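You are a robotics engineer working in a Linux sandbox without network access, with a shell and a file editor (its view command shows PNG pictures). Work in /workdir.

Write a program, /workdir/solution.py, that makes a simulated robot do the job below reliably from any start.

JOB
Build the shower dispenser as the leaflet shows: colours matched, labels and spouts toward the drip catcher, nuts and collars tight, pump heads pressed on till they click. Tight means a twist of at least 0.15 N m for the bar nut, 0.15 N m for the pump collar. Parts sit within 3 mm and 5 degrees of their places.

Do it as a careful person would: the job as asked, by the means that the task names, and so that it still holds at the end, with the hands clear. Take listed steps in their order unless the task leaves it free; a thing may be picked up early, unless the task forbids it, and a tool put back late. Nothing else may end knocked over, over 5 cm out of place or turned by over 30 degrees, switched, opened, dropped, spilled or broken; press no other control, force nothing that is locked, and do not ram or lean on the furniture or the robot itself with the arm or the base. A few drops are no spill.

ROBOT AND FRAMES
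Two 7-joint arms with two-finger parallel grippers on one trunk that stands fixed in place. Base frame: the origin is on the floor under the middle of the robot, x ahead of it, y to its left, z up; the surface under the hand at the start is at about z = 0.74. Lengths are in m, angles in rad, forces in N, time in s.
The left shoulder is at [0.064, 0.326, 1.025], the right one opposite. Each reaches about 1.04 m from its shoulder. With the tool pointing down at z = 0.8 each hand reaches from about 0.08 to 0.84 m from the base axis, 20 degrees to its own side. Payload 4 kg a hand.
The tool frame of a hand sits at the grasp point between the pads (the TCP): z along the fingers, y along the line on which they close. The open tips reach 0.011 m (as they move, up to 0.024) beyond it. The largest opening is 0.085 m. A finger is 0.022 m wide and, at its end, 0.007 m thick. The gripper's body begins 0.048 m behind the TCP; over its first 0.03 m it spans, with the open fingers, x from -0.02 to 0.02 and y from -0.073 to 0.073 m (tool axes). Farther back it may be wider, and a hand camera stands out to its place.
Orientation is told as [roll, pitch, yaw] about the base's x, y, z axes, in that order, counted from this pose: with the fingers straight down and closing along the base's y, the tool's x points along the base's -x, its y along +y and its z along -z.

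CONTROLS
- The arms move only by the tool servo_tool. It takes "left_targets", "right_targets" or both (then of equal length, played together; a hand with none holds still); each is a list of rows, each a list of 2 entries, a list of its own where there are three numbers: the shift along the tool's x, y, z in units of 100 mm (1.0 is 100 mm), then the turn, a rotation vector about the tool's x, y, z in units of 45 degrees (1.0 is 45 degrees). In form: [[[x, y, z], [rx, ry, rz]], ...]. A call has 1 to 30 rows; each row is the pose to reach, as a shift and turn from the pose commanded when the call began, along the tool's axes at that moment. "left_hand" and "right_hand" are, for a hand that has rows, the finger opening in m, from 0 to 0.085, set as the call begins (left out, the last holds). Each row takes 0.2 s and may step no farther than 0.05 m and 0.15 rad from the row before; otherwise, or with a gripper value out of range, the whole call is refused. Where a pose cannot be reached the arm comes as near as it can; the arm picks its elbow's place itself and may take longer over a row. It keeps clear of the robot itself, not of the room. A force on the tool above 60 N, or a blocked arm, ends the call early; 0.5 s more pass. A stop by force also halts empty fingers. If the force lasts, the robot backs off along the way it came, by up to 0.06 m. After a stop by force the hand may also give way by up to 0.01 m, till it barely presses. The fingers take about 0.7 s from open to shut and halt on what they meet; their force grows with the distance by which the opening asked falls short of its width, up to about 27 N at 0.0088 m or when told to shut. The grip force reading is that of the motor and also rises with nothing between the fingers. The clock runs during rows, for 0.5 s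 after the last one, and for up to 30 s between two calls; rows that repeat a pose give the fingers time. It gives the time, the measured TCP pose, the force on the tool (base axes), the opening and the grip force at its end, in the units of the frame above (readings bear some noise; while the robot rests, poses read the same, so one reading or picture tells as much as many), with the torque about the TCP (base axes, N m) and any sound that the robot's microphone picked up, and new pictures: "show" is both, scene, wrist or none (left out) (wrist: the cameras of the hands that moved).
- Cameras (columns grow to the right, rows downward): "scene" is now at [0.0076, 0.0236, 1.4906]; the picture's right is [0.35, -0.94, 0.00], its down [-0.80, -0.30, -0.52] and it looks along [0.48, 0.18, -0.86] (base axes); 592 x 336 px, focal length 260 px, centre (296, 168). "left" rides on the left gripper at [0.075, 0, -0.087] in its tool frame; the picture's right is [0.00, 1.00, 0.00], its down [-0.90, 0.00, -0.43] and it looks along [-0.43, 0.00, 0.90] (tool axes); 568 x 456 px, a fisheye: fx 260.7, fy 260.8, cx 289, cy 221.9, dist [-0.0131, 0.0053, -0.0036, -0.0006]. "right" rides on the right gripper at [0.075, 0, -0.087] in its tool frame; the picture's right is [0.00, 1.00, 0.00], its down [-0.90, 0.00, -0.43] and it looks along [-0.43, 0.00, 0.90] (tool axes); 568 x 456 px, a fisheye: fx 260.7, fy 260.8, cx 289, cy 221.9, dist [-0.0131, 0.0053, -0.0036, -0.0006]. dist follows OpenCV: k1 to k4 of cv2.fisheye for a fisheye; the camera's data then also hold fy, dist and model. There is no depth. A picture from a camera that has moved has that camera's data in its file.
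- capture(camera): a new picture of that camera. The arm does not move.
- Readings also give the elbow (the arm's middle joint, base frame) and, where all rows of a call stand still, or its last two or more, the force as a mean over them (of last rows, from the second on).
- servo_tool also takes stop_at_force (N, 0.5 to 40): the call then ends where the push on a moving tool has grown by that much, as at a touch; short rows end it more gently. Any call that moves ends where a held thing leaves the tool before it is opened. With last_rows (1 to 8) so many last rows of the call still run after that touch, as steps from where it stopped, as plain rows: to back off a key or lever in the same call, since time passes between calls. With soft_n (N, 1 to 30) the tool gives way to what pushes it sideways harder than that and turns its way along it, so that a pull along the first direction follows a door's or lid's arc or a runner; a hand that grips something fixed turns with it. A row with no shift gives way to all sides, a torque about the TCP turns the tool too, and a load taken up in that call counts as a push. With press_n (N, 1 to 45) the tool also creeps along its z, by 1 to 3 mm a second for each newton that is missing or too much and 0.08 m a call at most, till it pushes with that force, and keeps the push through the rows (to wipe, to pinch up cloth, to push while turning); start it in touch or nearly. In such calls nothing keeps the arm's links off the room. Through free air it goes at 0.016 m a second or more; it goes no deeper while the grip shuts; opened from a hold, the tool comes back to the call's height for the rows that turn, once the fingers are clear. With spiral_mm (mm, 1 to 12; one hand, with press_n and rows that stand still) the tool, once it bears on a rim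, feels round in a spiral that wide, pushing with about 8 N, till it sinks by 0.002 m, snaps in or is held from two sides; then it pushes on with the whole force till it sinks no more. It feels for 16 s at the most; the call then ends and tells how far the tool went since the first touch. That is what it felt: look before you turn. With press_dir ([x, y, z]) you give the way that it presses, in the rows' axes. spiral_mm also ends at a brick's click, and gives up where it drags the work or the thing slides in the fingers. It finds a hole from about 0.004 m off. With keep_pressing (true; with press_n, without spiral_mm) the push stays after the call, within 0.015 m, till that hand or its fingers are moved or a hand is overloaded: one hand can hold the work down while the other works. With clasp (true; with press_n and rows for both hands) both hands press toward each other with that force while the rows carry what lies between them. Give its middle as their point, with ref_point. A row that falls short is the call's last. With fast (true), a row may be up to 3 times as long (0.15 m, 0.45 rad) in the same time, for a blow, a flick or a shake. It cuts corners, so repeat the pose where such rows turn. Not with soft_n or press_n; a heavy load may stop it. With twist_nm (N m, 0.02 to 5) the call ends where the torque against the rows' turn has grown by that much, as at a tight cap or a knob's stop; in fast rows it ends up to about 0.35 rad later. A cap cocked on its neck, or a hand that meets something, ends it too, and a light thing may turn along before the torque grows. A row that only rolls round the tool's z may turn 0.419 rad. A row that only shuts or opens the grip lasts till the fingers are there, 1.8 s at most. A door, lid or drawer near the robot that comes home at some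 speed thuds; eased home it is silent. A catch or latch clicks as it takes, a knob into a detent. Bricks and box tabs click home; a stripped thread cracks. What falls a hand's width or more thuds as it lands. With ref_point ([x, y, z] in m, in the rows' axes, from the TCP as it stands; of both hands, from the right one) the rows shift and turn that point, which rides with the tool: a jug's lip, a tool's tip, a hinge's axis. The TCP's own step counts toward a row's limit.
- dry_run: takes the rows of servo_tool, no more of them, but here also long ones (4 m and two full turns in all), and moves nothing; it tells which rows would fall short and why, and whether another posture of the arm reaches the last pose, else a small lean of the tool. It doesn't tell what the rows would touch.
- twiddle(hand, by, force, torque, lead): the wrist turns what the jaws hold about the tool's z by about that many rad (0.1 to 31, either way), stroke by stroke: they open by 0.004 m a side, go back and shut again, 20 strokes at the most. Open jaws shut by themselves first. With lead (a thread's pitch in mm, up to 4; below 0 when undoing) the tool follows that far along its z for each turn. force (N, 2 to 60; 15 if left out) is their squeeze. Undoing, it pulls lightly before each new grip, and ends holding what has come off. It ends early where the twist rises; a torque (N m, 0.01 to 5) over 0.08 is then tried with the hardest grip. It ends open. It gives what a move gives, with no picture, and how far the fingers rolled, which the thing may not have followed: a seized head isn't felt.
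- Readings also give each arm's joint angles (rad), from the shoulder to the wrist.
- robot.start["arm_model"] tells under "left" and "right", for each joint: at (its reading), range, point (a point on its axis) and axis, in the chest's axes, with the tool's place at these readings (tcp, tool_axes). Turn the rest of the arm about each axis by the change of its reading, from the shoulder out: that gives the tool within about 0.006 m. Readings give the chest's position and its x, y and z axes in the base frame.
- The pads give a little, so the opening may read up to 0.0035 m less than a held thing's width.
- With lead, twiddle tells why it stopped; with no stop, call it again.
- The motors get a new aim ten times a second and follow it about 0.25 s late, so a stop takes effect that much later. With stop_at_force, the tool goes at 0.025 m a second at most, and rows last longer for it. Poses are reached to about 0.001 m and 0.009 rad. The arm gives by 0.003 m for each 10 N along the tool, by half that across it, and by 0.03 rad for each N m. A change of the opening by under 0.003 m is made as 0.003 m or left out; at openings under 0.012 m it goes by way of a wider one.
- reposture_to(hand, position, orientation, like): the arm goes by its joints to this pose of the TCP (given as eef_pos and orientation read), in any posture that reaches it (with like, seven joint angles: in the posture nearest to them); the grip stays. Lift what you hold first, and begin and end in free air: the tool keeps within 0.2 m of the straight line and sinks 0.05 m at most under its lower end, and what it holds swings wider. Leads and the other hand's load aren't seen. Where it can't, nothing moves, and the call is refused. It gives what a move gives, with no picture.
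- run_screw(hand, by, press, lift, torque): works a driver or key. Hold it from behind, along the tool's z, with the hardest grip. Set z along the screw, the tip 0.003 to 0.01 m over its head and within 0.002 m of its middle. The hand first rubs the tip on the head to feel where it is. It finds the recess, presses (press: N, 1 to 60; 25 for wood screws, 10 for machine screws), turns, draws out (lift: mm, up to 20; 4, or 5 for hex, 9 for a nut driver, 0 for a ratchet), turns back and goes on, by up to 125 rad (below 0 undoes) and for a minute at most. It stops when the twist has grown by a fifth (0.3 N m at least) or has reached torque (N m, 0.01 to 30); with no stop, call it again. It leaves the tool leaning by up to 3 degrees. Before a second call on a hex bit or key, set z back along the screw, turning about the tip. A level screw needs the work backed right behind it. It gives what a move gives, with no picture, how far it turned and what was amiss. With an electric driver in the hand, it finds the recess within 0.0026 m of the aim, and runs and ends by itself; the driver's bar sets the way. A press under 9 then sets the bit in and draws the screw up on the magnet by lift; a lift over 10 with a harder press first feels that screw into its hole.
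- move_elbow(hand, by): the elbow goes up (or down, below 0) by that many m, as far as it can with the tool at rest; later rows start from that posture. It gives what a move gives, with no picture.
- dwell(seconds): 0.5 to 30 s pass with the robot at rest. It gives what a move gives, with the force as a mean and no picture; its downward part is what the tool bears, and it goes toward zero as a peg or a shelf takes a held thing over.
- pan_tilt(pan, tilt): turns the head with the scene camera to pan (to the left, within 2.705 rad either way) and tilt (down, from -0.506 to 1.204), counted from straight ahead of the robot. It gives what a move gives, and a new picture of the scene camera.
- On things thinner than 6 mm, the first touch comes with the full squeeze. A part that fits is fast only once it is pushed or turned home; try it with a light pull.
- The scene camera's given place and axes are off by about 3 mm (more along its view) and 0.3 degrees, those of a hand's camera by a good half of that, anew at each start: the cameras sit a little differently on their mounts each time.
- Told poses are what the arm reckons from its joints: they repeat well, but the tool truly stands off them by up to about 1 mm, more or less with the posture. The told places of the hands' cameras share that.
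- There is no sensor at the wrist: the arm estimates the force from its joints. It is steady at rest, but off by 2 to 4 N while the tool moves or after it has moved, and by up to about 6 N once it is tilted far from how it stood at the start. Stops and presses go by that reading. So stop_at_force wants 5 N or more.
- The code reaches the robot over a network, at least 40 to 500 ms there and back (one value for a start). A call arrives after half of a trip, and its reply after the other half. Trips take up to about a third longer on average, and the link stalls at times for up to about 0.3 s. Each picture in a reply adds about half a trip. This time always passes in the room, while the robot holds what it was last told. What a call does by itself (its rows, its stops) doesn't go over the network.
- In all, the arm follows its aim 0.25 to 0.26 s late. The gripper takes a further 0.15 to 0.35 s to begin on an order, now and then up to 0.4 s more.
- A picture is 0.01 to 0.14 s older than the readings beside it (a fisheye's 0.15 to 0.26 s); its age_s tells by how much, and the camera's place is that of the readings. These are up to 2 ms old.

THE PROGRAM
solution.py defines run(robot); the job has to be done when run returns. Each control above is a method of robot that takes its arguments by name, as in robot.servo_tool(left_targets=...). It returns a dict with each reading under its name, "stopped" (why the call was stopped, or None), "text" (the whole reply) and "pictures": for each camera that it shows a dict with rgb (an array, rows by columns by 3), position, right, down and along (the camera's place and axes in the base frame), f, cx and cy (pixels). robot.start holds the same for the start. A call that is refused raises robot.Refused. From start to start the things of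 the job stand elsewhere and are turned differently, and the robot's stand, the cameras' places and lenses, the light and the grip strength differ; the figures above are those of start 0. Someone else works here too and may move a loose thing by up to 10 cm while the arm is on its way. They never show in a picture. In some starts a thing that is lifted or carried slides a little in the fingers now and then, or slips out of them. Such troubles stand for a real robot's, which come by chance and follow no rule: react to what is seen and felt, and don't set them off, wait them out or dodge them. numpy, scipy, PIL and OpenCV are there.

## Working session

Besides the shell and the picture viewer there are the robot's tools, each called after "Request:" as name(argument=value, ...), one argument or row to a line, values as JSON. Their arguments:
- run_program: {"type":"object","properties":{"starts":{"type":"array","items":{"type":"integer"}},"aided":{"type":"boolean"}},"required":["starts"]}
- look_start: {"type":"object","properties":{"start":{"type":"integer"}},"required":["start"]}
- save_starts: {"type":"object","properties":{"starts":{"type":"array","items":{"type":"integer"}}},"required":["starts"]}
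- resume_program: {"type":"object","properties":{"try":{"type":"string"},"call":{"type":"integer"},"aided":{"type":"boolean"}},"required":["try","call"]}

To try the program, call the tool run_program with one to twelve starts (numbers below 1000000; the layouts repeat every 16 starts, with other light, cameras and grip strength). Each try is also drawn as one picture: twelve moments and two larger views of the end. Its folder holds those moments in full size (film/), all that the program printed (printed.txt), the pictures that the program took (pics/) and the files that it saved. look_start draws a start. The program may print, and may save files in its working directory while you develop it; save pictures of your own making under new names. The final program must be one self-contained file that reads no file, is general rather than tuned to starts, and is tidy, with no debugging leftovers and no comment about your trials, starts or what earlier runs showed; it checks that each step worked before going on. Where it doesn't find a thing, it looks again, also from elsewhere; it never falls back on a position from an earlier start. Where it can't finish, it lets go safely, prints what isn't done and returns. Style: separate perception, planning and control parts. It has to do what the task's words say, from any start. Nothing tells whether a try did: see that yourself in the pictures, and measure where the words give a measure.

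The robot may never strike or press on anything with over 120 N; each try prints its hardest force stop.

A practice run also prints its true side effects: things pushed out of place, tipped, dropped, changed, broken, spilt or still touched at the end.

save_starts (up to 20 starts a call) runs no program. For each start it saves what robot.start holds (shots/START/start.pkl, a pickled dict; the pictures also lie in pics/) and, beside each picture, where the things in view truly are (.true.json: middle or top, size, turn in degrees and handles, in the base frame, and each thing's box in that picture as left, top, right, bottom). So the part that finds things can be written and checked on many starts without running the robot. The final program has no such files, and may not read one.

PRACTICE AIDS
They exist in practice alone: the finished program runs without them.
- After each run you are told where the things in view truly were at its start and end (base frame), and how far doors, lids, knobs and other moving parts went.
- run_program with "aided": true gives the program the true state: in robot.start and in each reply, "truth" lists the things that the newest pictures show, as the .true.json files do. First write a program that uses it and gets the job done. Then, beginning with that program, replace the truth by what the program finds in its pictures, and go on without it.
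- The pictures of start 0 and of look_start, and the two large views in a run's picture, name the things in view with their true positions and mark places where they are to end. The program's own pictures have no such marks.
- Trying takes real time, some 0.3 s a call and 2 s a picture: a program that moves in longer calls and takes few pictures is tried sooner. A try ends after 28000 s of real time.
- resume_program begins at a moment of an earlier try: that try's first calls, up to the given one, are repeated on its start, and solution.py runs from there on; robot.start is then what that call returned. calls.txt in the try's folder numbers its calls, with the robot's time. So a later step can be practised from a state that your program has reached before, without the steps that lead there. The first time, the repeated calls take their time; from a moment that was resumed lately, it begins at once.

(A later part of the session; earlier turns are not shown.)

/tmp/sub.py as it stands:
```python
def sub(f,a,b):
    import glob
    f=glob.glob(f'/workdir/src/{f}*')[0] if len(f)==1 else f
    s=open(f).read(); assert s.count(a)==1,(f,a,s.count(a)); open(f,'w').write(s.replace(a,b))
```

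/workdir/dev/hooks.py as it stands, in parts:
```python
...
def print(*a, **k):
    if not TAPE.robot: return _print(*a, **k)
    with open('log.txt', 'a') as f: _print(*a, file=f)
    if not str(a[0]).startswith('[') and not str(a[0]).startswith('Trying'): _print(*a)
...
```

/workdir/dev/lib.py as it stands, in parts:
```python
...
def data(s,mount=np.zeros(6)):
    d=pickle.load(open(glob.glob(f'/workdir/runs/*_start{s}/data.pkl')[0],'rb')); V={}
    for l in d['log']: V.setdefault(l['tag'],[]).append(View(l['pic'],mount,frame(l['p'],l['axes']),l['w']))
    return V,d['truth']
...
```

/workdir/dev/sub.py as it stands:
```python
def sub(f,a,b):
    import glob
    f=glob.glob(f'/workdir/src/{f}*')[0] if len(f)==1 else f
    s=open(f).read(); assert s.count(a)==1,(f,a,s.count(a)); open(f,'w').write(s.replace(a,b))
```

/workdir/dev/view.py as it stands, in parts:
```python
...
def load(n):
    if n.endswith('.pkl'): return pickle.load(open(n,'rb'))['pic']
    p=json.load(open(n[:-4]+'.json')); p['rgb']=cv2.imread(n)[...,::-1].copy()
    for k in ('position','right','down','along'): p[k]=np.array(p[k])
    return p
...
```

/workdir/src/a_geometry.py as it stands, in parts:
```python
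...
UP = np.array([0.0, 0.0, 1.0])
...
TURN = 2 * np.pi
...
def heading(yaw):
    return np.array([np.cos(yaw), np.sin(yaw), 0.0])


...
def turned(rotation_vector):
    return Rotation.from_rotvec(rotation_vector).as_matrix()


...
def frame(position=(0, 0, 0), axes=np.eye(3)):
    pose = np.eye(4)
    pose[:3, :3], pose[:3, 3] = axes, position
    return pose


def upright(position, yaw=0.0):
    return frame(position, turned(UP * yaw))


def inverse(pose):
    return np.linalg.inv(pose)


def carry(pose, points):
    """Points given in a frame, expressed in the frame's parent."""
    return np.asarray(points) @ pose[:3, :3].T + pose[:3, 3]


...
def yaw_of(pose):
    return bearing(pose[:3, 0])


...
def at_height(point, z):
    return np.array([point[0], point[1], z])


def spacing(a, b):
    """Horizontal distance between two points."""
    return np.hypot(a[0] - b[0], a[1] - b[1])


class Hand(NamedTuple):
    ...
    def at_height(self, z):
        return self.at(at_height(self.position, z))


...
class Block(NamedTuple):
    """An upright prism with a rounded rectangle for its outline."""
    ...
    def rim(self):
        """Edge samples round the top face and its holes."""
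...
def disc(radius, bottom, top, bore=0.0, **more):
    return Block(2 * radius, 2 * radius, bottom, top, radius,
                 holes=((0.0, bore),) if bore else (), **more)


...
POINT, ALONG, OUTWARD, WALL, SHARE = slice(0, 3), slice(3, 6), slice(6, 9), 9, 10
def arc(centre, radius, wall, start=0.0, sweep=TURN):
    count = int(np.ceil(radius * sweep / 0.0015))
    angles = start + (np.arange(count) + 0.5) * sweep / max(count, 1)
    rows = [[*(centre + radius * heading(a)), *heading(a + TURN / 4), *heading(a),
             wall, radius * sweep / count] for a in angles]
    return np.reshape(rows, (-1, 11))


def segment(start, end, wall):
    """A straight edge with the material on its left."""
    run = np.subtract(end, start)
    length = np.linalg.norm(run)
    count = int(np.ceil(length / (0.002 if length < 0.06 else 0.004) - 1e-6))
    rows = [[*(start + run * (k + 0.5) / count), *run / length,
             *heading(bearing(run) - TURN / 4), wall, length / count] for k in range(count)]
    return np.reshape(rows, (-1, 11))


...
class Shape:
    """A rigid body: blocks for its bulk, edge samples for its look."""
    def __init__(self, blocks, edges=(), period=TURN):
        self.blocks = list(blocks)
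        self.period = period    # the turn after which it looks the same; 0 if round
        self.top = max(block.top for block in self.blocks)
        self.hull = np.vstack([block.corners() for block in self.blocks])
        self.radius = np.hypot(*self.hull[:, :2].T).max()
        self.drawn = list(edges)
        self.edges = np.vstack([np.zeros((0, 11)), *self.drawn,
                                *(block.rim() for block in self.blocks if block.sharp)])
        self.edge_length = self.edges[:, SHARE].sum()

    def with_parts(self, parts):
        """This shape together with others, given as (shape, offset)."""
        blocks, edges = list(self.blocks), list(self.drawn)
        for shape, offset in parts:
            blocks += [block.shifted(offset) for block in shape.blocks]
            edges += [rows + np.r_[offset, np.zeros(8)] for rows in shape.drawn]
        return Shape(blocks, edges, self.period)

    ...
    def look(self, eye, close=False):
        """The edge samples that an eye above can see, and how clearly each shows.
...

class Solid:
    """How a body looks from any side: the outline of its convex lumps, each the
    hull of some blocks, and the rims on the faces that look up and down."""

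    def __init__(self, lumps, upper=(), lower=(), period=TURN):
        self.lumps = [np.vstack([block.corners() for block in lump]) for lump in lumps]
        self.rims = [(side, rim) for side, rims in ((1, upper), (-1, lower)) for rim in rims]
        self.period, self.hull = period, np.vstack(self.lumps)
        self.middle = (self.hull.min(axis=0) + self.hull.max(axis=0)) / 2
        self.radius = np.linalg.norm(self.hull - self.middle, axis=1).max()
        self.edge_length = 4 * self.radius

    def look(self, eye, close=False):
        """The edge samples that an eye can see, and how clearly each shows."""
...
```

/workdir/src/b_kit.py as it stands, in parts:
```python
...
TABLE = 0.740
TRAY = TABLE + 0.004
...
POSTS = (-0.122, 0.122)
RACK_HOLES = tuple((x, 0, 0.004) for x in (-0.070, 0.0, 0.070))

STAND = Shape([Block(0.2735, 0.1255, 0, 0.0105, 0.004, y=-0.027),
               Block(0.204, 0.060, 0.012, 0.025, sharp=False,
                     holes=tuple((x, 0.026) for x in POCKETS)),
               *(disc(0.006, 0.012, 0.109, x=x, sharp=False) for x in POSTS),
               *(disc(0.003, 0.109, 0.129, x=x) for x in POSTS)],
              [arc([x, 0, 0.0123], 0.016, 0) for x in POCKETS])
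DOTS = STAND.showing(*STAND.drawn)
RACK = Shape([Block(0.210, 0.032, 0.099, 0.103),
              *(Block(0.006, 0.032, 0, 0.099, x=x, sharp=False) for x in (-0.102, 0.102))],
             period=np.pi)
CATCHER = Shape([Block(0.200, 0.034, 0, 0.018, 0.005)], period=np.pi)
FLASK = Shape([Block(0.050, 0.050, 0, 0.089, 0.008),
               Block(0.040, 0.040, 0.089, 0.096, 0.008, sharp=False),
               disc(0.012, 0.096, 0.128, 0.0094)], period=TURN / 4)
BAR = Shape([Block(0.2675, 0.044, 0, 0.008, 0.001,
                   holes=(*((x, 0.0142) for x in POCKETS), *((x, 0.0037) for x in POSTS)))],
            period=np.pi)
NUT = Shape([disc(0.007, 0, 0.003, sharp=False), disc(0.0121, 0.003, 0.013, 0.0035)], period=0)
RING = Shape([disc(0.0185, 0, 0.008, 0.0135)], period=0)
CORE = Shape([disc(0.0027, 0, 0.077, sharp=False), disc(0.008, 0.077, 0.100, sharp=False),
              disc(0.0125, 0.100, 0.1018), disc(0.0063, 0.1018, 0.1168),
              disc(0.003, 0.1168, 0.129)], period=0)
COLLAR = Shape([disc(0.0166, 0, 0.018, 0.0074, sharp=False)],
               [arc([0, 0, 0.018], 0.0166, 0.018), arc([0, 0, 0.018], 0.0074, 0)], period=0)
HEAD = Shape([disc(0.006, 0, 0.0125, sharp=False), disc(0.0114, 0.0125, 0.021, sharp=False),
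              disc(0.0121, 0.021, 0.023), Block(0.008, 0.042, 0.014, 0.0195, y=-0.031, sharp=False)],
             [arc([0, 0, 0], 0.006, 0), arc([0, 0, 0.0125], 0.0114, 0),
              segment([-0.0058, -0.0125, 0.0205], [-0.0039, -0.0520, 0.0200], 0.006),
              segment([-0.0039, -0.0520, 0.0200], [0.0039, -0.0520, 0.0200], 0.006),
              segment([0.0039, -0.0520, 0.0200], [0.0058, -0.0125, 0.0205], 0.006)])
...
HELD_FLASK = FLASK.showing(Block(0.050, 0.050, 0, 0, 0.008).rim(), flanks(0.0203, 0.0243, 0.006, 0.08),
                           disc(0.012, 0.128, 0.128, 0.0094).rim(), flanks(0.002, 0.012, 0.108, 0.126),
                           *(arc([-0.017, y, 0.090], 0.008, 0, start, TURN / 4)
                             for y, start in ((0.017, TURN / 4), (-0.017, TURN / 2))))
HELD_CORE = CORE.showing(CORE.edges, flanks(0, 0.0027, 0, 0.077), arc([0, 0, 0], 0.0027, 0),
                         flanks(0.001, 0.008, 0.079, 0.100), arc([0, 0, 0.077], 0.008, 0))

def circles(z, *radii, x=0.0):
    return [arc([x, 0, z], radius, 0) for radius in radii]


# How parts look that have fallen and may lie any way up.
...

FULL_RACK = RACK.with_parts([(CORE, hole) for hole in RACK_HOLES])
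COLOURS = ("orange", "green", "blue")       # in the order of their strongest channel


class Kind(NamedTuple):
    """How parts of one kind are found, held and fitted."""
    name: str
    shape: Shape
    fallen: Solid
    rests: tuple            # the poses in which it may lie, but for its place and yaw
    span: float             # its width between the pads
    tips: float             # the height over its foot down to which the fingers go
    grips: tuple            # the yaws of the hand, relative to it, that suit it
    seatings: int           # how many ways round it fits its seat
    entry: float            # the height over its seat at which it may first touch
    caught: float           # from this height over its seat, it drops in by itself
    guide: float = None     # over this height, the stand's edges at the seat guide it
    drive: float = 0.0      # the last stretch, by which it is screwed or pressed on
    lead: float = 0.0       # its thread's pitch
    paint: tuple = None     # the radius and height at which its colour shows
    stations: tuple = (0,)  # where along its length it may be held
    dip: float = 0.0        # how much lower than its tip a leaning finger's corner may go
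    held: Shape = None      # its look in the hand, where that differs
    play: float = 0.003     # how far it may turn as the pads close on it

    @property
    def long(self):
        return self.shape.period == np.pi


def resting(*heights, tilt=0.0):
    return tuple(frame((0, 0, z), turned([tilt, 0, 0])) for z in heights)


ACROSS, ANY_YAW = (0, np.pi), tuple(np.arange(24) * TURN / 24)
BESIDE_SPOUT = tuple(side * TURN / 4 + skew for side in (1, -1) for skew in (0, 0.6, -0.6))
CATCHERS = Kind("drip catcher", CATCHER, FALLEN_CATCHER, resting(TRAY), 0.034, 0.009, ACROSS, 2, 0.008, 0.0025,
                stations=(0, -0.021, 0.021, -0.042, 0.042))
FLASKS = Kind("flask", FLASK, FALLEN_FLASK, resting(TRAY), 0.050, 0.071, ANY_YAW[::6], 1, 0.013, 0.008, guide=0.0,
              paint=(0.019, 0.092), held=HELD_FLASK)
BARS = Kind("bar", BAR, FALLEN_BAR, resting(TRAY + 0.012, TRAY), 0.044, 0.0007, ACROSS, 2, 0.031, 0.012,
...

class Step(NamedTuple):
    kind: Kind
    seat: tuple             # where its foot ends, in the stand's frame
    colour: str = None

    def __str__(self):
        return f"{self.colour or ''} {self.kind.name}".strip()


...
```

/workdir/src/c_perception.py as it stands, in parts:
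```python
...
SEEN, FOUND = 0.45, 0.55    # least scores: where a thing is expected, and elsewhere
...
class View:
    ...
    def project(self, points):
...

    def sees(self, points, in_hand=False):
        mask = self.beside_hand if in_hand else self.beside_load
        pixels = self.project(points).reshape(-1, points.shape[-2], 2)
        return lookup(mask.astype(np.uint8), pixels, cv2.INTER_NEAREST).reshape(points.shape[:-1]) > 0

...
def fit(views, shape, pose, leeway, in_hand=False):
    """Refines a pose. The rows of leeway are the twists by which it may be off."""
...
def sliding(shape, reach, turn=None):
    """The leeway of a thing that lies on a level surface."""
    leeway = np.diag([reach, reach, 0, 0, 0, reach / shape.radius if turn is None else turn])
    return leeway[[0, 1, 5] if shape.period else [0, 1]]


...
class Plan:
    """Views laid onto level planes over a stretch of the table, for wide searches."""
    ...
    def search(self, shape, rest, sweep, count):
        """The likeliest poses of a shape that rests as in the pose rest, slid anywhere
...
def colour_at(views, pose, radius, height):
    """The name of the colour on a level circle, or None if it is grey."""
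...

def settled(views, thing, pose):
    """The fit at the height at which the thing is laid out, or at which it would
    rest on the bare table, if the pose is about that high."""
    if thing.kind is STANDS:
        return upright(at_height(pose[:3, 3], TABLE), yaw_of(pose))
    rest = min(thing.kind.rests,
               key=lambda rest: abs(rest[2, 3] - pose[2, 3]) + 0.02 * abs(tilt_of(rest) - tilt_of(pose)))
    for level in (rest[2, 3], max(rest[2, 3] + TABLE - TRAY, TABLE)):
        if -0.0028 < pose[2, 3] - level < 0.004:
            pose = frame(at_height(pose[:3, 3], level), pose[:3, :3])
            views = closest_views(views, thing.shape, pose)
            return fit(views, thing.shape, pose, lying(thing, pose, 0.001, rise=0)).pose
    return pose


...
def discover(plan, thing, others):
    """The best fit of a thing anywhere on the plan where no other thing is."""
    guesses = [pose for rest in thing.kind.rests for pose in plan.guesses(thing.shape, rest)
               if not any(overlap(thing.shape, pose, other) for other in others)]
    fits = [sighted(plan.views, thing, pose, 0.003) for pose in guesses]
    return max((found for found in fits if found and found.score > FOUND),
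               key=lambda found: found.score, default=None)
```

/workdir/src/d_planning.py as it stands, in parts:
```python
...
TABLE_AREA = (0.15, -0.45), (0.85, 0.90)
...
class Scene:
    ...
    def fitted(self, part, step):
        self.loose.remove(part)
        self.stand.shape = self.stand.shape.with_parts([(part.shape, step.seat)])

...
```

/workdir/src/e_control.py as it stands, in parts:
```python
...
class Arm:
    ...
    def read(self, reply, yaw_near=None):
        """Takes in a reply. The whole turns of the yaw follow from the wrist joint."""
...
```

View /tmp/a.png

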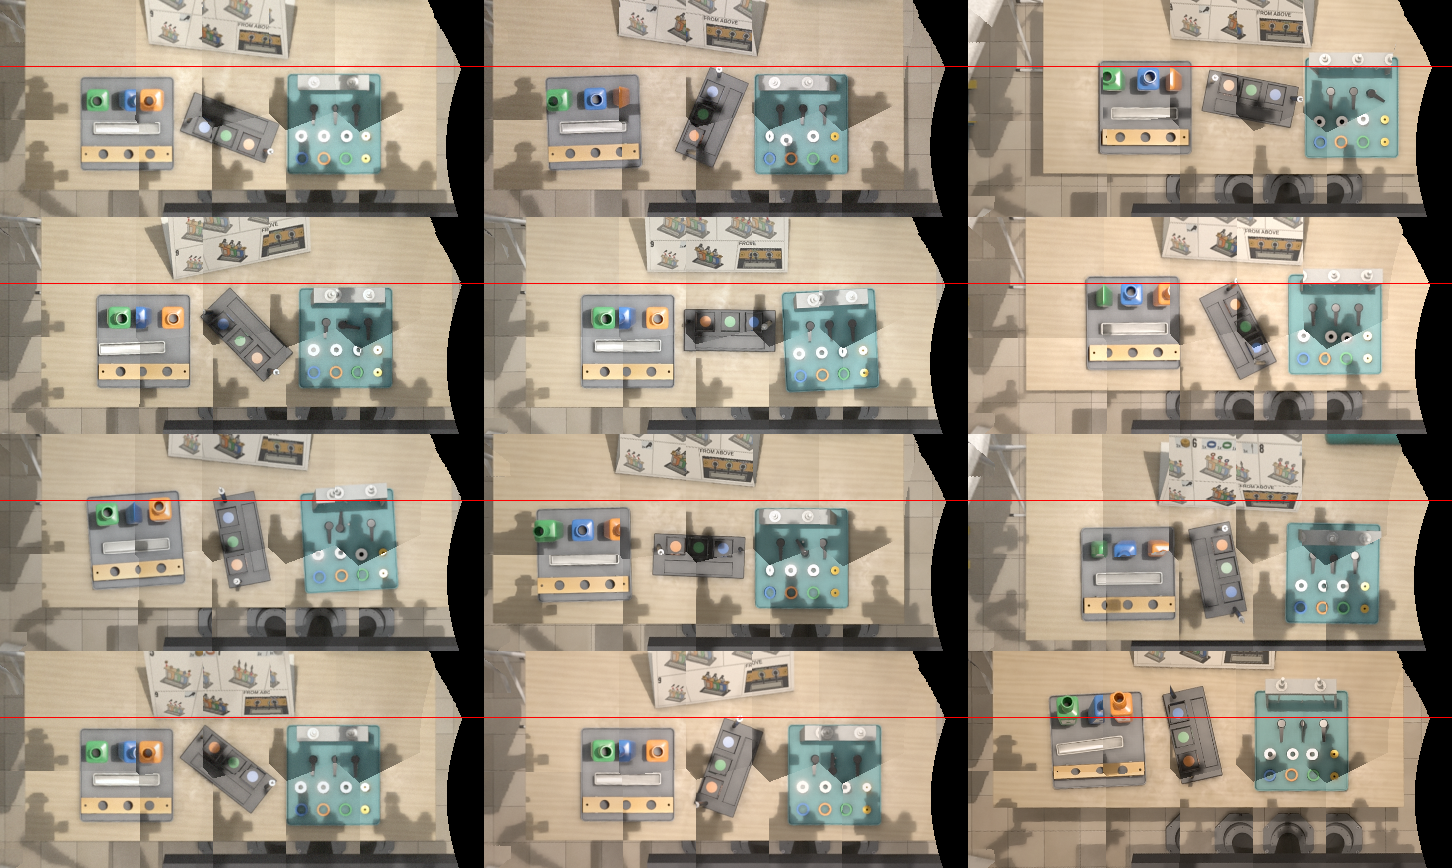

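```bash
cd /workdir && cat > /tmp/e1.py <<'E'
from sub import sub
# ---------------- kit
sub('b','''RACK_HOLES = tuple((x, 0, 0.004) for x in (-0.070, 0.0, 0.070))

''','''RACK_HOLES = tuple((x, 0, 0.004) for x in (-0.070, 0.0, 0.070))

WIDE_TRAY = basin(0.299, 0.279, 0.009, 0.008)
SQUARE_TRAY = basin(0.278, 0.278, 0.009, 0.008)
EASEL = Shape([Block(0.410, 0.030, 0, 0.052 * k, y=0.030 * k - 0.011, sharp=False) for k in range(1, 7)],
              [segment([-0.209, 0, 0.005], [0.209, 0, 0.005], 0),
               *(segment([x, 0, 0.005], [x, 0.023, 0.045], 0) for x in (-0.209, 0.209))])
''')
sub('b','''CATCHER = Shape([Block(0.200, 0.034, 0, 0.018, 0.005)], period=np.pi)''','''CATCHER = basin(0.200, 0.034, 0.018, 0.005)''')
s=open('/workdir/src/b_kit.py').read()
a=s.index('\n\n\ndef circles'); b=s.index('class Step(')
new='''
FULL_RACK = RACK.with_parts([(CORE, hole) for hole in RACK_HOLES])
COLOURS = ("orange", "green", "blue")       # in the order of their strongest channel

ACROSS, ANY_YAW = (0, np.pi), tuple(np.arange(24) * TURN / 24)
BESIDE_SPOUT = tuple(side * TURN / 4 + skew for side in (1, -1) for skew in (0, 0.6, -0.6))
ALL_ROUND = tuple(heading(yaw) for yaw in ANY_YAW)
ENDS, SIDES = ALL_ROUND[::12], ALL_ROUND[6::12]


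class Rescue(NamedTuple):
    """How a part that has fallen is found, held and set down; all in its own frame."""
    solid: Solid
    waists: tuple                               # the points over which the pads may close
    closings: tuple = ALL_ROUND                 # the lines on which they may close
    landings: tuple = (UP, *ALL_ROUND, -UP)     # what may point up when it is set down
    two_faced: bool = False                     # whether it is the same upside down


CATCHER_RESCUE = Rescue(
    Solid([CATCHER.blocks], [CATCHER.edges, Block(0.196, 0.030, 0, 0.018, 0.004).rim()],
          [Block(0.200, 0.034, 0, 0, 0.005).rim()], np.pi),
    tuple((x, 0, 0.009) for x in (0, -0.04, 0.04, -0.08, 0.08)), (*SIDES, UP, -UP), (UP, *ENDS, -UP))
FLASK_RESCUE = Rescue(
    Solid([[Block(0.050, 0.050, 0.005, 0.089, 0.008), Block(0.042, 0.042, 0, 0.096, 0.006)],
           FLASK.blocks[2:]], circles(0.128, 0.012, 0.0094), period=TURN / 4),
    ((0, 0, 0.068), (0, 0, 0.080), (0, 0, 0.045)), landings=(UP, *ALL_ROUND))
BAR_RESCUE = Rescue(
    Solid([BAR.blocks], [BAR.edges], [BAR.blocks[0]._replace(top=0).rim()], np.pi),
    tuple((x, 0, 0.005) for x in (0, -0.036, 0.036, -0.07, 0.07)), SIDES, (UP,), two_faced=True)
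NUT_RESCUE = Rescue(
    Solid([[block] for block in NUT.blocks], circles(0.013, 0.0121, 0.0035),
          circles(0.003, 0.0121) + circles(0, 0.007, 0.0035), 0),
    ((0, 0, 0.008), (0, 0, 0.013)))
RING_RESCUE = Rescue(
    Solid([RING.blocks], circles(0.008, 0.0185, 0.0135), circles(0, 0.0185, 0.0135), 0),
    ((0, 0, 0.005), (0, 0, 0.011)), landings=(UP, *ALL_ROUND), two_faced=True)
CORE_RESCUE = Rescue(
    Solid([[disc(0.0027, 0, 0.067)], [disc(0.0027, 0.067, 0.068), CORE.blocks[1]],
           *([block] for block in CORE.blocks[2:])], circles(0.1018, 0.0125), circles(0.1, 0.0125), 0),
    ((0, 0, 0.120),), landings=ALL_ROUND)
COLLAR_RESCUE = Rescue(
    Solid([COLLAR.blocks], circles(0.018, 0.0166, 0.0074),
          circles(0, 0.0166, 0.014) + circles(0.016, 0.0074), 0),
    ((0, 0, 0.009), (0, 0, 0.016)))
HEAD_RESCUE = Rescue(
    Solid([HEAD.blocks[:1], HEAD.blocks[1:3], [Block(0.0116, 0.001, 0.013, 0.0205, y=-0.010),
                                               Block(0.0078, 0.001, 0.0145, 0.020, y=-0.0515)]],
          circles(0.023, 0.0121), circles(0.0125, 0.0114) + circles(0, 0.006, 0.003)),
    ((0, 0, 0.017),), (*ENDS, *SIDES), (UP, *ENDS, -UP))


class Kind(NamedTuple):
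    """How things of one kind are found and, if they are parts, held and fitted."""
    name: str
    shape: Shape
    rests: tuple            # the poses in which it may lie, but for its place and yaw
    rescue: Rescue = None
    span: float = 0.0       # its width between the pads
    tips: float = 0.0       # the height over its foot down to which the fingers go
    grips: tuple = ANY_YAW  # the yaws of the hand, relative to it, that suit it
    seatings: int = 24      # how many ways round it fits its seat
    entry: float = 0.0      # the height over its seat at which it may first touch
    caught: float = 0.0     # from this height over its seat, it drops in by itself
    guide: float = None     # over this height, the stand's edges at the seat guide it
    drive: float = 0.0      # the last stretch, by which it is screwed or pressed on
    lead: float = 0.0       # its thread's pitch
    paint: tuple = None     # the radius and height at which its colour shows
    stations: tuple = (0,)  # where along its length it may be held
    dip: float = 0.0        # how much lower than its tip a leaning finger's corner may go
    held: Shape = None      # its look in the hand, where that differs
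    play: float = 0.003     # how far it may turn as the pads close on it

    @property
    def long(self):
        return self.shape.period == np.pi


def resting(*heights, tilt=0.0):
    return tuple(frame((0, 0, z), turned([tilt, 0, 0])) for z in heights)


CATCHERS = Kind("drip catcher", CATCHER, resting(TRAY), CATCHER_RESCUE, span=0.034, tips=0.009,
                grips=ACROSS, seatings=2, entry=0.008, caught=0.0025,
                stations=(0, -0.021, 0.021, -0.042, 0.042))
FLASKS = Kind("flask", FLASK, resting(TRAY), FLASK_RESCUE, span=0.050, tips=0.071, grips=ANY_YAW[::6],
              seatings=1, entry=0.013, caught=0.008, guide=0.0, paint=(0.019, 0.092), held=HELD_FLASK)
BARS = Kind("bar", BAR, resting(TRAY + 0.012, TRAY), BAR_RESCUE, span=0.044, tips=0.0007,
            grips=ACROSS, seatings=2, entry=0.031, caught=0.012, stations=(0, -0.036, 0.036))
NUTS = Kind("nut", NUT, resting(TRAY), NUT_RESCUE, span=0.024, tips=0.0015,
            entry=0.012, caught=0.003, guide=0.11, drive=0.006, lead=0.001)
RINGS = Kind("ring", RING, resting(TRAY), RING_RESCUE, span=0.037, tips=0.0012,
             entry=0.023, caught=0.012, guide=0.13, paint=(0.016, 0.008))
CORES = Kind("pump core", CORE, resting(TRAY + 0.004), CORE_RESCUE, span=0.013, tips=0.104,
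             entry=0.100, caught=0.015, guide=0.13, held=HELD_CORE)
COLLARS = Kind("collar", COLLAR, resting(TRAY), COLLAR_RESCUE, span=0.033, tips=0.0035,
               entry=0.042, caught=0.005, guide=0.13, drive=0.006, lead=0.002)
HEADS = Kind("pump head", HEAD, resting(TRAY, tilt=0.05) + resting(TRAY + 0.002, tilt=0.3), HEAD_RESCUE,
             span=0.0246, tips=0.0105, grips=BESIDE_SPOUT, seatings=1,
             entry=0.012, caught=0.003, guide=0.15, drive=0.006, dip=0.0075, play=0.04)
STANDS = Kind("stand", STAND, resting(TABLE))
RACKS = Kind("rack of pump cores", FULL_RACK, resting(TRAY))
FIXTURES = (Kind("square tray", SQUARE_TRAY, resting(TABLE)), Kind("wide tray", WIDE_TRAY, resting(TABLE)),
            Kind("leaflet", EASEL, resting(TABLE)))


@dataclass(eq=False)
class Thing:
    """One thing on the table, and where it was last seen."""
    kind: Kind
    colour: str = None
    pose: np.ndarray = None
    shape: Shape = None
    fallen: bool = False    # whether it may lie any way up

    def __post_init__(self):
        self.shape = self.shape or self.kind.shape

    @property
    def position(self):
        return self.pose[:3, 3]

    @property
    def middle(self):
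        return carry(self.pose, self.shape.middle)


'''
open('/workdir/src/b_kit.py','w').write(s[:a]+new+s[b:])
# ---------------- geometry
sub('a','''def segment(start, end, wall):''','''def circles(z, *radii):
    return [arc([0, 0, z], radius, 0) for radius in radii]


def segment(start, end, wall):''')
sub('a','''        self.radius = np.hypot(*self.hull[:, :2].T).max()
''','''        self.middle = (self.hull.min(axis=0) + self.hull.max(axis=0)) / 2
        self.radius = np.hypot(*self.hull[:, :2].T).max()
''')
sub('a','''class Solid:''','''def basin(length, width, depth, corner, wall=0.003):
    """An open box."""
    blocks = [Block(length, width, 0, wall, corner, sharp=False)]
    for side in (-0.5, 0.5):
        blocks += [Block(wall, width - corner, 0, depth, x=side * (length - wall), sharp=False),
                   Block(length - corner, wall, 0, depth, y=side * (width - wall), sharp=False)]
    return Shape(blocks, [Block(length, width, 0, depth, corner).rim()],
                 TURN / 4 if length == width else np.pi)


class Solid:''')
# ---------------- perception
sub('c','''    def sees(self, points, in_hand=False):''','''    def ignore(self, things):
        """Masks out the edges of known things, so that they aren't taken for another's."""
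        lines = np.zeros(self.beside_load.shape, np.uint8)
        for thing in things:
            for shape in [thing.shape] + ([thing.kind.rescue.solid] if thing.kind.rescue else []):
                edges = shape.look(carry(inverse(thing.pose), self.eye), True)[0]
                half = edges[:, ALONG] * edges[:, SHARE, None] / 2
                ends = carry(thing.pose, np.stack([edges[:, POINT] - half, edges[:, POINT] + half], 1))
                cv2.polylines(lines, np.rint(self.project(ends)).astype(np.int32), False, 1, 2)
        self.beside_load = self.beside_load & (lines == 0)

    def sees(self, points, in_hand=False):''')
sub('c','''    return max((found for found in fits if found and found.score > FOUND),
               key=lambda found: found.score, default=None)''','''    return max((found for found in fits if found and found.score > FOUND), default=None,
               key=lambda found: found.score - 8 * min(abs(found.pose[2, 3] - level[2, 3])
                                                       for level in levels(thing.kind)))


def postures(solid):
    """Poses of a solid that lies any way up a little over the table, but for their yaw."""
    for tilt in np.linspace(0, np.pi, 9):
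        for spin in np.linspace(0, solid.period, 1 + int(solid.period * np.sin(tilt) / 0.45), False):
            axes = turned([tilt, 0, 0]) @ turned(UP * spin)
            height = -((solid.hull - solid.middle) @ axes[2]).min()
            if height < 0.07:
                yield frame(UP * (TRAY + 0.003 + height) - axes @ solid.middle, axes)


def tumbling(solid, pose, reach):
    """The leeway of a thing of which nothing is sure."""
    lever = pose[:3, 3] - carry(pose, solid.middle)
    arms = [np.linalg.norm(np.cross(solid.hull - solid.middle, axis), axis=1).max() for axis in np.eye(3)]
    turns = [axis * min(2.5 * reach / arm, 50 * reach) for axis, arm in zip(pose[:3, :3].T, arms)]
    return np.vstack([np.diag([reach, reach, 2.5 * reach, 0, 0, 0])[:3],
                      *(np.r_[np.cross(turn, lever), turn] for turn in turns[:3 if solid.period else 2])])


def fallen_fit(views, thing, pose):
    """The fit of a fallen thing near a pose, and its merit; no merit if the colour is wrong."""
    solid = thing.kind.rescue.solid
    middle = carry(pose, [solid.middle])
    views = sorted((view for view in views if view.sees(middle, in_hand=True)[0]),
                   key=lambda view: spacing(view.eye, middle[0]))[:4]
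    rough = fit(views, solid, pose, tumbling(solid, pose, 0.004)).pose
    found = fit(views, solid, rough, tumbling(solid, rough, 0.002))
    right = not thing.colour or colour_at(views, found.pose, *thing.kind.paint) == thing.colour
    sunk = max(TABLE - 0.002 - carry(found.pose, solid.hull)[:, 2].min(), 0)
    return right * (found.score - 0.3 - 20 * sunk) * min(found.seen, 2.0), found


def discover_fallen(views, thing, low, high, height=0.0):
    """The best fit of a thing that lies any way up in an area, about a height over the table."""
    solid, plan = thing.kind.rescue.solid, Plan(views, low, high, 0.002, 12)
    guesses = [guess for rest in postures(solid) for guess in plan.search(
        solid, frame(UP * height) @ rest, solid.period if abs(rest[2, 2]) > 0.99 else TURN, 3)]
    poses = [] if thing.pose is None else [thing.pose]
    for _, pose in sorted(guesses, key=lambda guess: -guess[0]):
        alike = [spacing(carry(pose, solid.middle), carry(other, solid.middle)) < 0.015 for other in poses]
        if len(poses) < 36 and sum(alike) < 12:
            poses.append(pose)
    merit, found = max((fallen_fit(views, thing, pose) for pose in poses), key=lambda option: option[0])
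    return found if merit > 0.1 else None


def standing(views, thing, found):
    """The pose of a thing that was found as fallen, if it stands as it should after all."""
    solid, fits = thing.kind.rescue.solid, []
    for level in levels(thing.kind):
        pose = upright(at_height(found.pose[:3, 3], 0), yaw_of(found.pose)) @ level
        if np.abs(carry(pose, solid.hull) - carry(found.pose, solid.hull)).max() < 0.009:
            fits.append(fit(views, solid, pose, sliding(solid, 0.003)))
    best = max(fits, key=lambda level: level.score, default=None)
    return best.pose if best and best.score > found.score - 0.06 else None''')
sub('c','''def settled(views, thing, pose):''','''def levels(kind):
    """A kind's rests, and the same on the bare table."""
    return [*kind.rests, *(frame(UP * (TABLE - TRAY)) @ rest for rest in kind.rests
                           if TABLE < rest[2, 3] < TRAY + 0.003)]


def settled(views, thing, pose):''')
E
dev/py /tmp/e1.py && cat > /tmp/t45.py <<'E'
from lib import *
CAL=pickle.load(open('dev/cal.pkl','rb'))
for s in range(16,28):
    V,T=data(s,CAL[s-16][0]); P=Plan(V['survey'],*TABLE_AREA); out=[]
    for k in FIXTURES:
        t0=time.time(); f=discover(P,Thing(k),[]); out.append(f'{k.name} {time.time()-t0:.0f}s '+(f'{f.pose[:3,3].round(3)} {np.degrees(yaw_of(f.pose)):.0f} {f.score:.2f}' if f else 'None'))
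    print(s,' | '.join(out),flush=True)
E
dev/py /tmp/t45.py
```

```text
16 square tray 3s [0.43 0.57 0.74] -0 0.81 | wide tray 3s [ 0.429 -0.051  0.739] -0 0.83 | leaflet 30s None
17 square tray 2s [0.434 0.621 0.74 ] 2 0.79 | wide tray 3s [ 0.429 -0.001  0.738] 0 0.86 | leaflet 33s None
18 square tray 3s [0.478 0.419 0.74 ] -0 0.77 | wide tray 3s [ 0.478 -0.199  0.739] -0 0.75 | leaflet 28s [0.552 0.726 0.74 ] -0 0.92
19 square tray 2s [0.429 0.521 0.741] 0 0.73 | wide tray 2s [ 0.438 -0.085  0.74 ] 0 0.82 | leaflet 25s [0.232 0.045 0.74 ] 90 0.83
20 square tray 2s [0.428 0.521 0.74 ] -0 0.75 | wide tray 3s [ 0.431 -0.088  0.74 ] 3 0.83 | leaflet 32s None
21 square tray 3s [ 0.461 -0.149  0.74 ] 0 0.74 | wide tray 3s [ 0.479 -0.149  0.74 ] 0 0.76 | leaflet 34s [0.668 0.159 0.74 ] -93 0.91
22 square tray 3s [0.482 0.544 0.74 ] 4 0.83 | wide tray 3s [ 0.48  -0.096  0.74 ] 3 0.75 | leaflet 34s [0.282 0.001 0.74 ] 90 0.89
23 square tray 3s [0.439 0.651 0.74 ] 1 0.76 | wide tray 3s [ 0.429 -0.001  0.739] 0 0.87 | leaflet 30s [0.664 0.347 0.74 ] -96 0.91
24 square tray 2s [0.382 0.471 0.741] 1 0.81 | wide tray 3s [ 0.383 -0.142  0.735] 179 0.81 | leaflet 27s None
25 square tray 2s [0.429 0.57  0.74 ] -0 0.80 | wide tray 3s [ 0.429 -0.049  0.74 ] 0 0.83 | leaflet 28s None
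26 square tray 3s [0.43 0.52 0.74] 0 0.76 | wide tray 3s [ 0.43 -0.1   0.74] 0 0.86 | leaflet 31s None
27 square tray 2s [0.533 0.562 0.74 ] 3 0.83 | wide tray 3s [ 0.522 -0.049  0.739] 0 0.73 | leaflet 30s None
```

```bash
cd /workdir && ls /tmp/e*.py && wc -l src/* solution.py && diff <(cat old/src3/c_perception.py) src/c_perception.py | head -120 && grep -n "EASEL\|FIXTURES" src/*
```

```text
/tmp/e1.py
/tmp/e2.py
/tmp/e3.py
/tmp/e4.py
   331 src/a_geometry.py
   228 src/b_kit.py
   463 src/c_perception.py
   290 src/d_planning.py
   141 src/e_control.py
   436 src/f_job.py
  1763 solution.py
  3652 total
63a64,74
>     def ignore(self, things):
>         """Masks out the edges of known things, so that they aren't taken for another's."""
>         lines = np.zeros(self.beside_load.shape, np.uint8)
>         for thing in things:
>             for shape in [thing.shape] + ([thing.kind.rescue.solid] if thing.kind.rescue else []):
>                 edges = shape.look(carry(inverse(thing.pose), self.eye), True)[0]
>                 half = edges[:, ALONG] * edges[:, SHARE, None] / 2
>                 ends = carry(thing.pose, np.stack([edges[:, POINT] - half, edges[:, POINT] + half], 1))
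>                 cv2.polylines(lines, np.rint(self.project(ends)).astype(np.int32), False, 1, 2)
>         self.beside_load = self.beside_load & (lines == 0)
> 
349a361,366
> def levels(kind):
>     """A kind's rests, and the same on the bare table."""
>     return [*kind.rests, *(frame(UP * (TABLE - TRAY)) @ rest for rest in kind.rests
>                            if TABLE < rest[2, 3] < TRAY + 0.003)]
> 
> 
387,388c404,463
<     return max((found for found in fits if found and found.score > FOUND),
<                key=lambda found: found.score, default=None)
---
>     return max((found for found in fits if found and found.score > FOUND), default=None,
>                key=lambda found: found.score - 8 * min(abs(found.pose[2, 3] - level[2, 3])
>                                                        for level in levels(thing.kind)))
> 
> 
> def postures(solid):
>     """Poses of a solid that lies any way up a little over the table, but for their yaw."""
>     for tilt in np.linspace(0, np.pi, 9):
>         for spin in np.linspace(0, solid.period, 1 + int(solid.period * np.sin(tilt) / 0.45), False):
>             axes = turned([tilt, 0, 0]) @ turned(UP * spin)
>             height = -((solid.hull - solid.middle) @ axes[2]).min()
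>             if height < 0.07:
>                 yield frame(UP * (TRAY + 0.003 + height) - axes @ solid.middle, axes)
> 
> 
> def tumbling(solid, pose, reach):
>     """The leeway of a thing of which nothing is sure."""
>     lever = pose[:3, 3] - carry(pose, solid.middle)
>     arms = [np.linalg.norm(np.cross(solid.hull - solid.middle, axis), axis=1).max() for axis in np.eye(3)]
>     turns = [axis * min(2.5 * reach / arm, 50 * reach) for axis, arm in zip(pose[:3, :3].T, arms)]
>     return np.vstack([np.diag([reach, reach, 2.5 * reach, 0, 0, 0])[:3],
>                       *(np.r_[np.cross(turn, lever), turn] for turn in turns[:3 if solid.period else 2])])
> 
> 
> def fallen_fit(views, thing, pose):
>     """The fit of a fallen thing near a pose, and its merit; no merit if the colour is wrong."""
>     solid = thing.kind.rescue.solid
>     middle = carry(pose, [solid.middle])
>     views = sorted((view for view in views if view.sees(middle, in_hand=True)[0]),
>                    key=lambda view: spacing(view.eye, middle[0]))[:4]
>     rough = fit(views, solid, pose, tumbling(solid, pose, 0.004)).pose
>     found = fit(views, solid, rough, tumbling(solid, rough, 0.002))
>     right = not thing.colour or colour_at(views, found.pose, *thing.kind.paint) == thing.colour
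>     sunk = max(TABLE - 0.002 - carry(found.pose, solid.hull)[:, 2].min(), 0)
>     return right * (found.score - 0.3 - 20 * sunk) * min(found.seen, 2.0), found
> 
> 
> def discover_fallen(views, thing, low, high, height=0.0):
>     """The best fit of a thing that lies any way up in an area, about a height over the table."""
>     solid, plan = thing.kind.rescue.solid, Plan(views, low, high, 0.002, 12)
>     guesses = [guess for rest in postures(solid) for guess in plan.search(
>         solid, frame(UP * height) @ rest, solid.period if abs(rest[2, 2]) > 0.99 else TURN, 3)]
>     poses = [] if thing.pose is None else [thing.pose]
>     for _, pose in sorted(guesses, key=lambda guess: -guess[0]):
>         alike = [spacing(carry(pose, solid.middle), carry(other, solid.middle)) < 0.015 for other in poses]
>         if len(poses) < 36 and sum(alike) < 12:
>             poses.append(pose)
>     merit, found = max((fallen_fit(views, thing, pose) for pose in poses), key=lambda option: option[0])
>     return found if merit > 0.1 else None
> 
> 
> def standing(views, thing, found):
>     """The pose of a thing that was found as fallen, if it stands as it should after all."""
>     solid, fits = thing.kind.rescue.solid, []
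>     for level in levels(thing.kind):
>         pose = upright(at_height(found.pose[:3, 3], 0), yaw_of(found.pose)) @ level
>         if np.abs(carry(pose, solid.hull) - carry(found.pose, solid.hull)).max() < 0.009:
>             fits.append(fit(views, solid, pose, sliding(solid, 0.003)))
>     best = max(fits, key=lambda level: level.score, default=None)
>     return best.pose if best and best.score > found.score - 0.06 else None
src/b_kit.py:16:EASEL = Shape([Block(0.410, 0.030, 0, 0.052 * k, y=0.030 * k - 0.011, sharp=False) for k in range(1, 7)],
src/b_kit.py:159:FIXTURES = (Kind("square tray", SQUARE_TRAY, resting(TABLE)), Kind("wide tray", WIDE_TRAY, resting(TABLE)),
src/b_kit.py:160:            Kind("leaflet", EASEL, resting(TABLE)))
```

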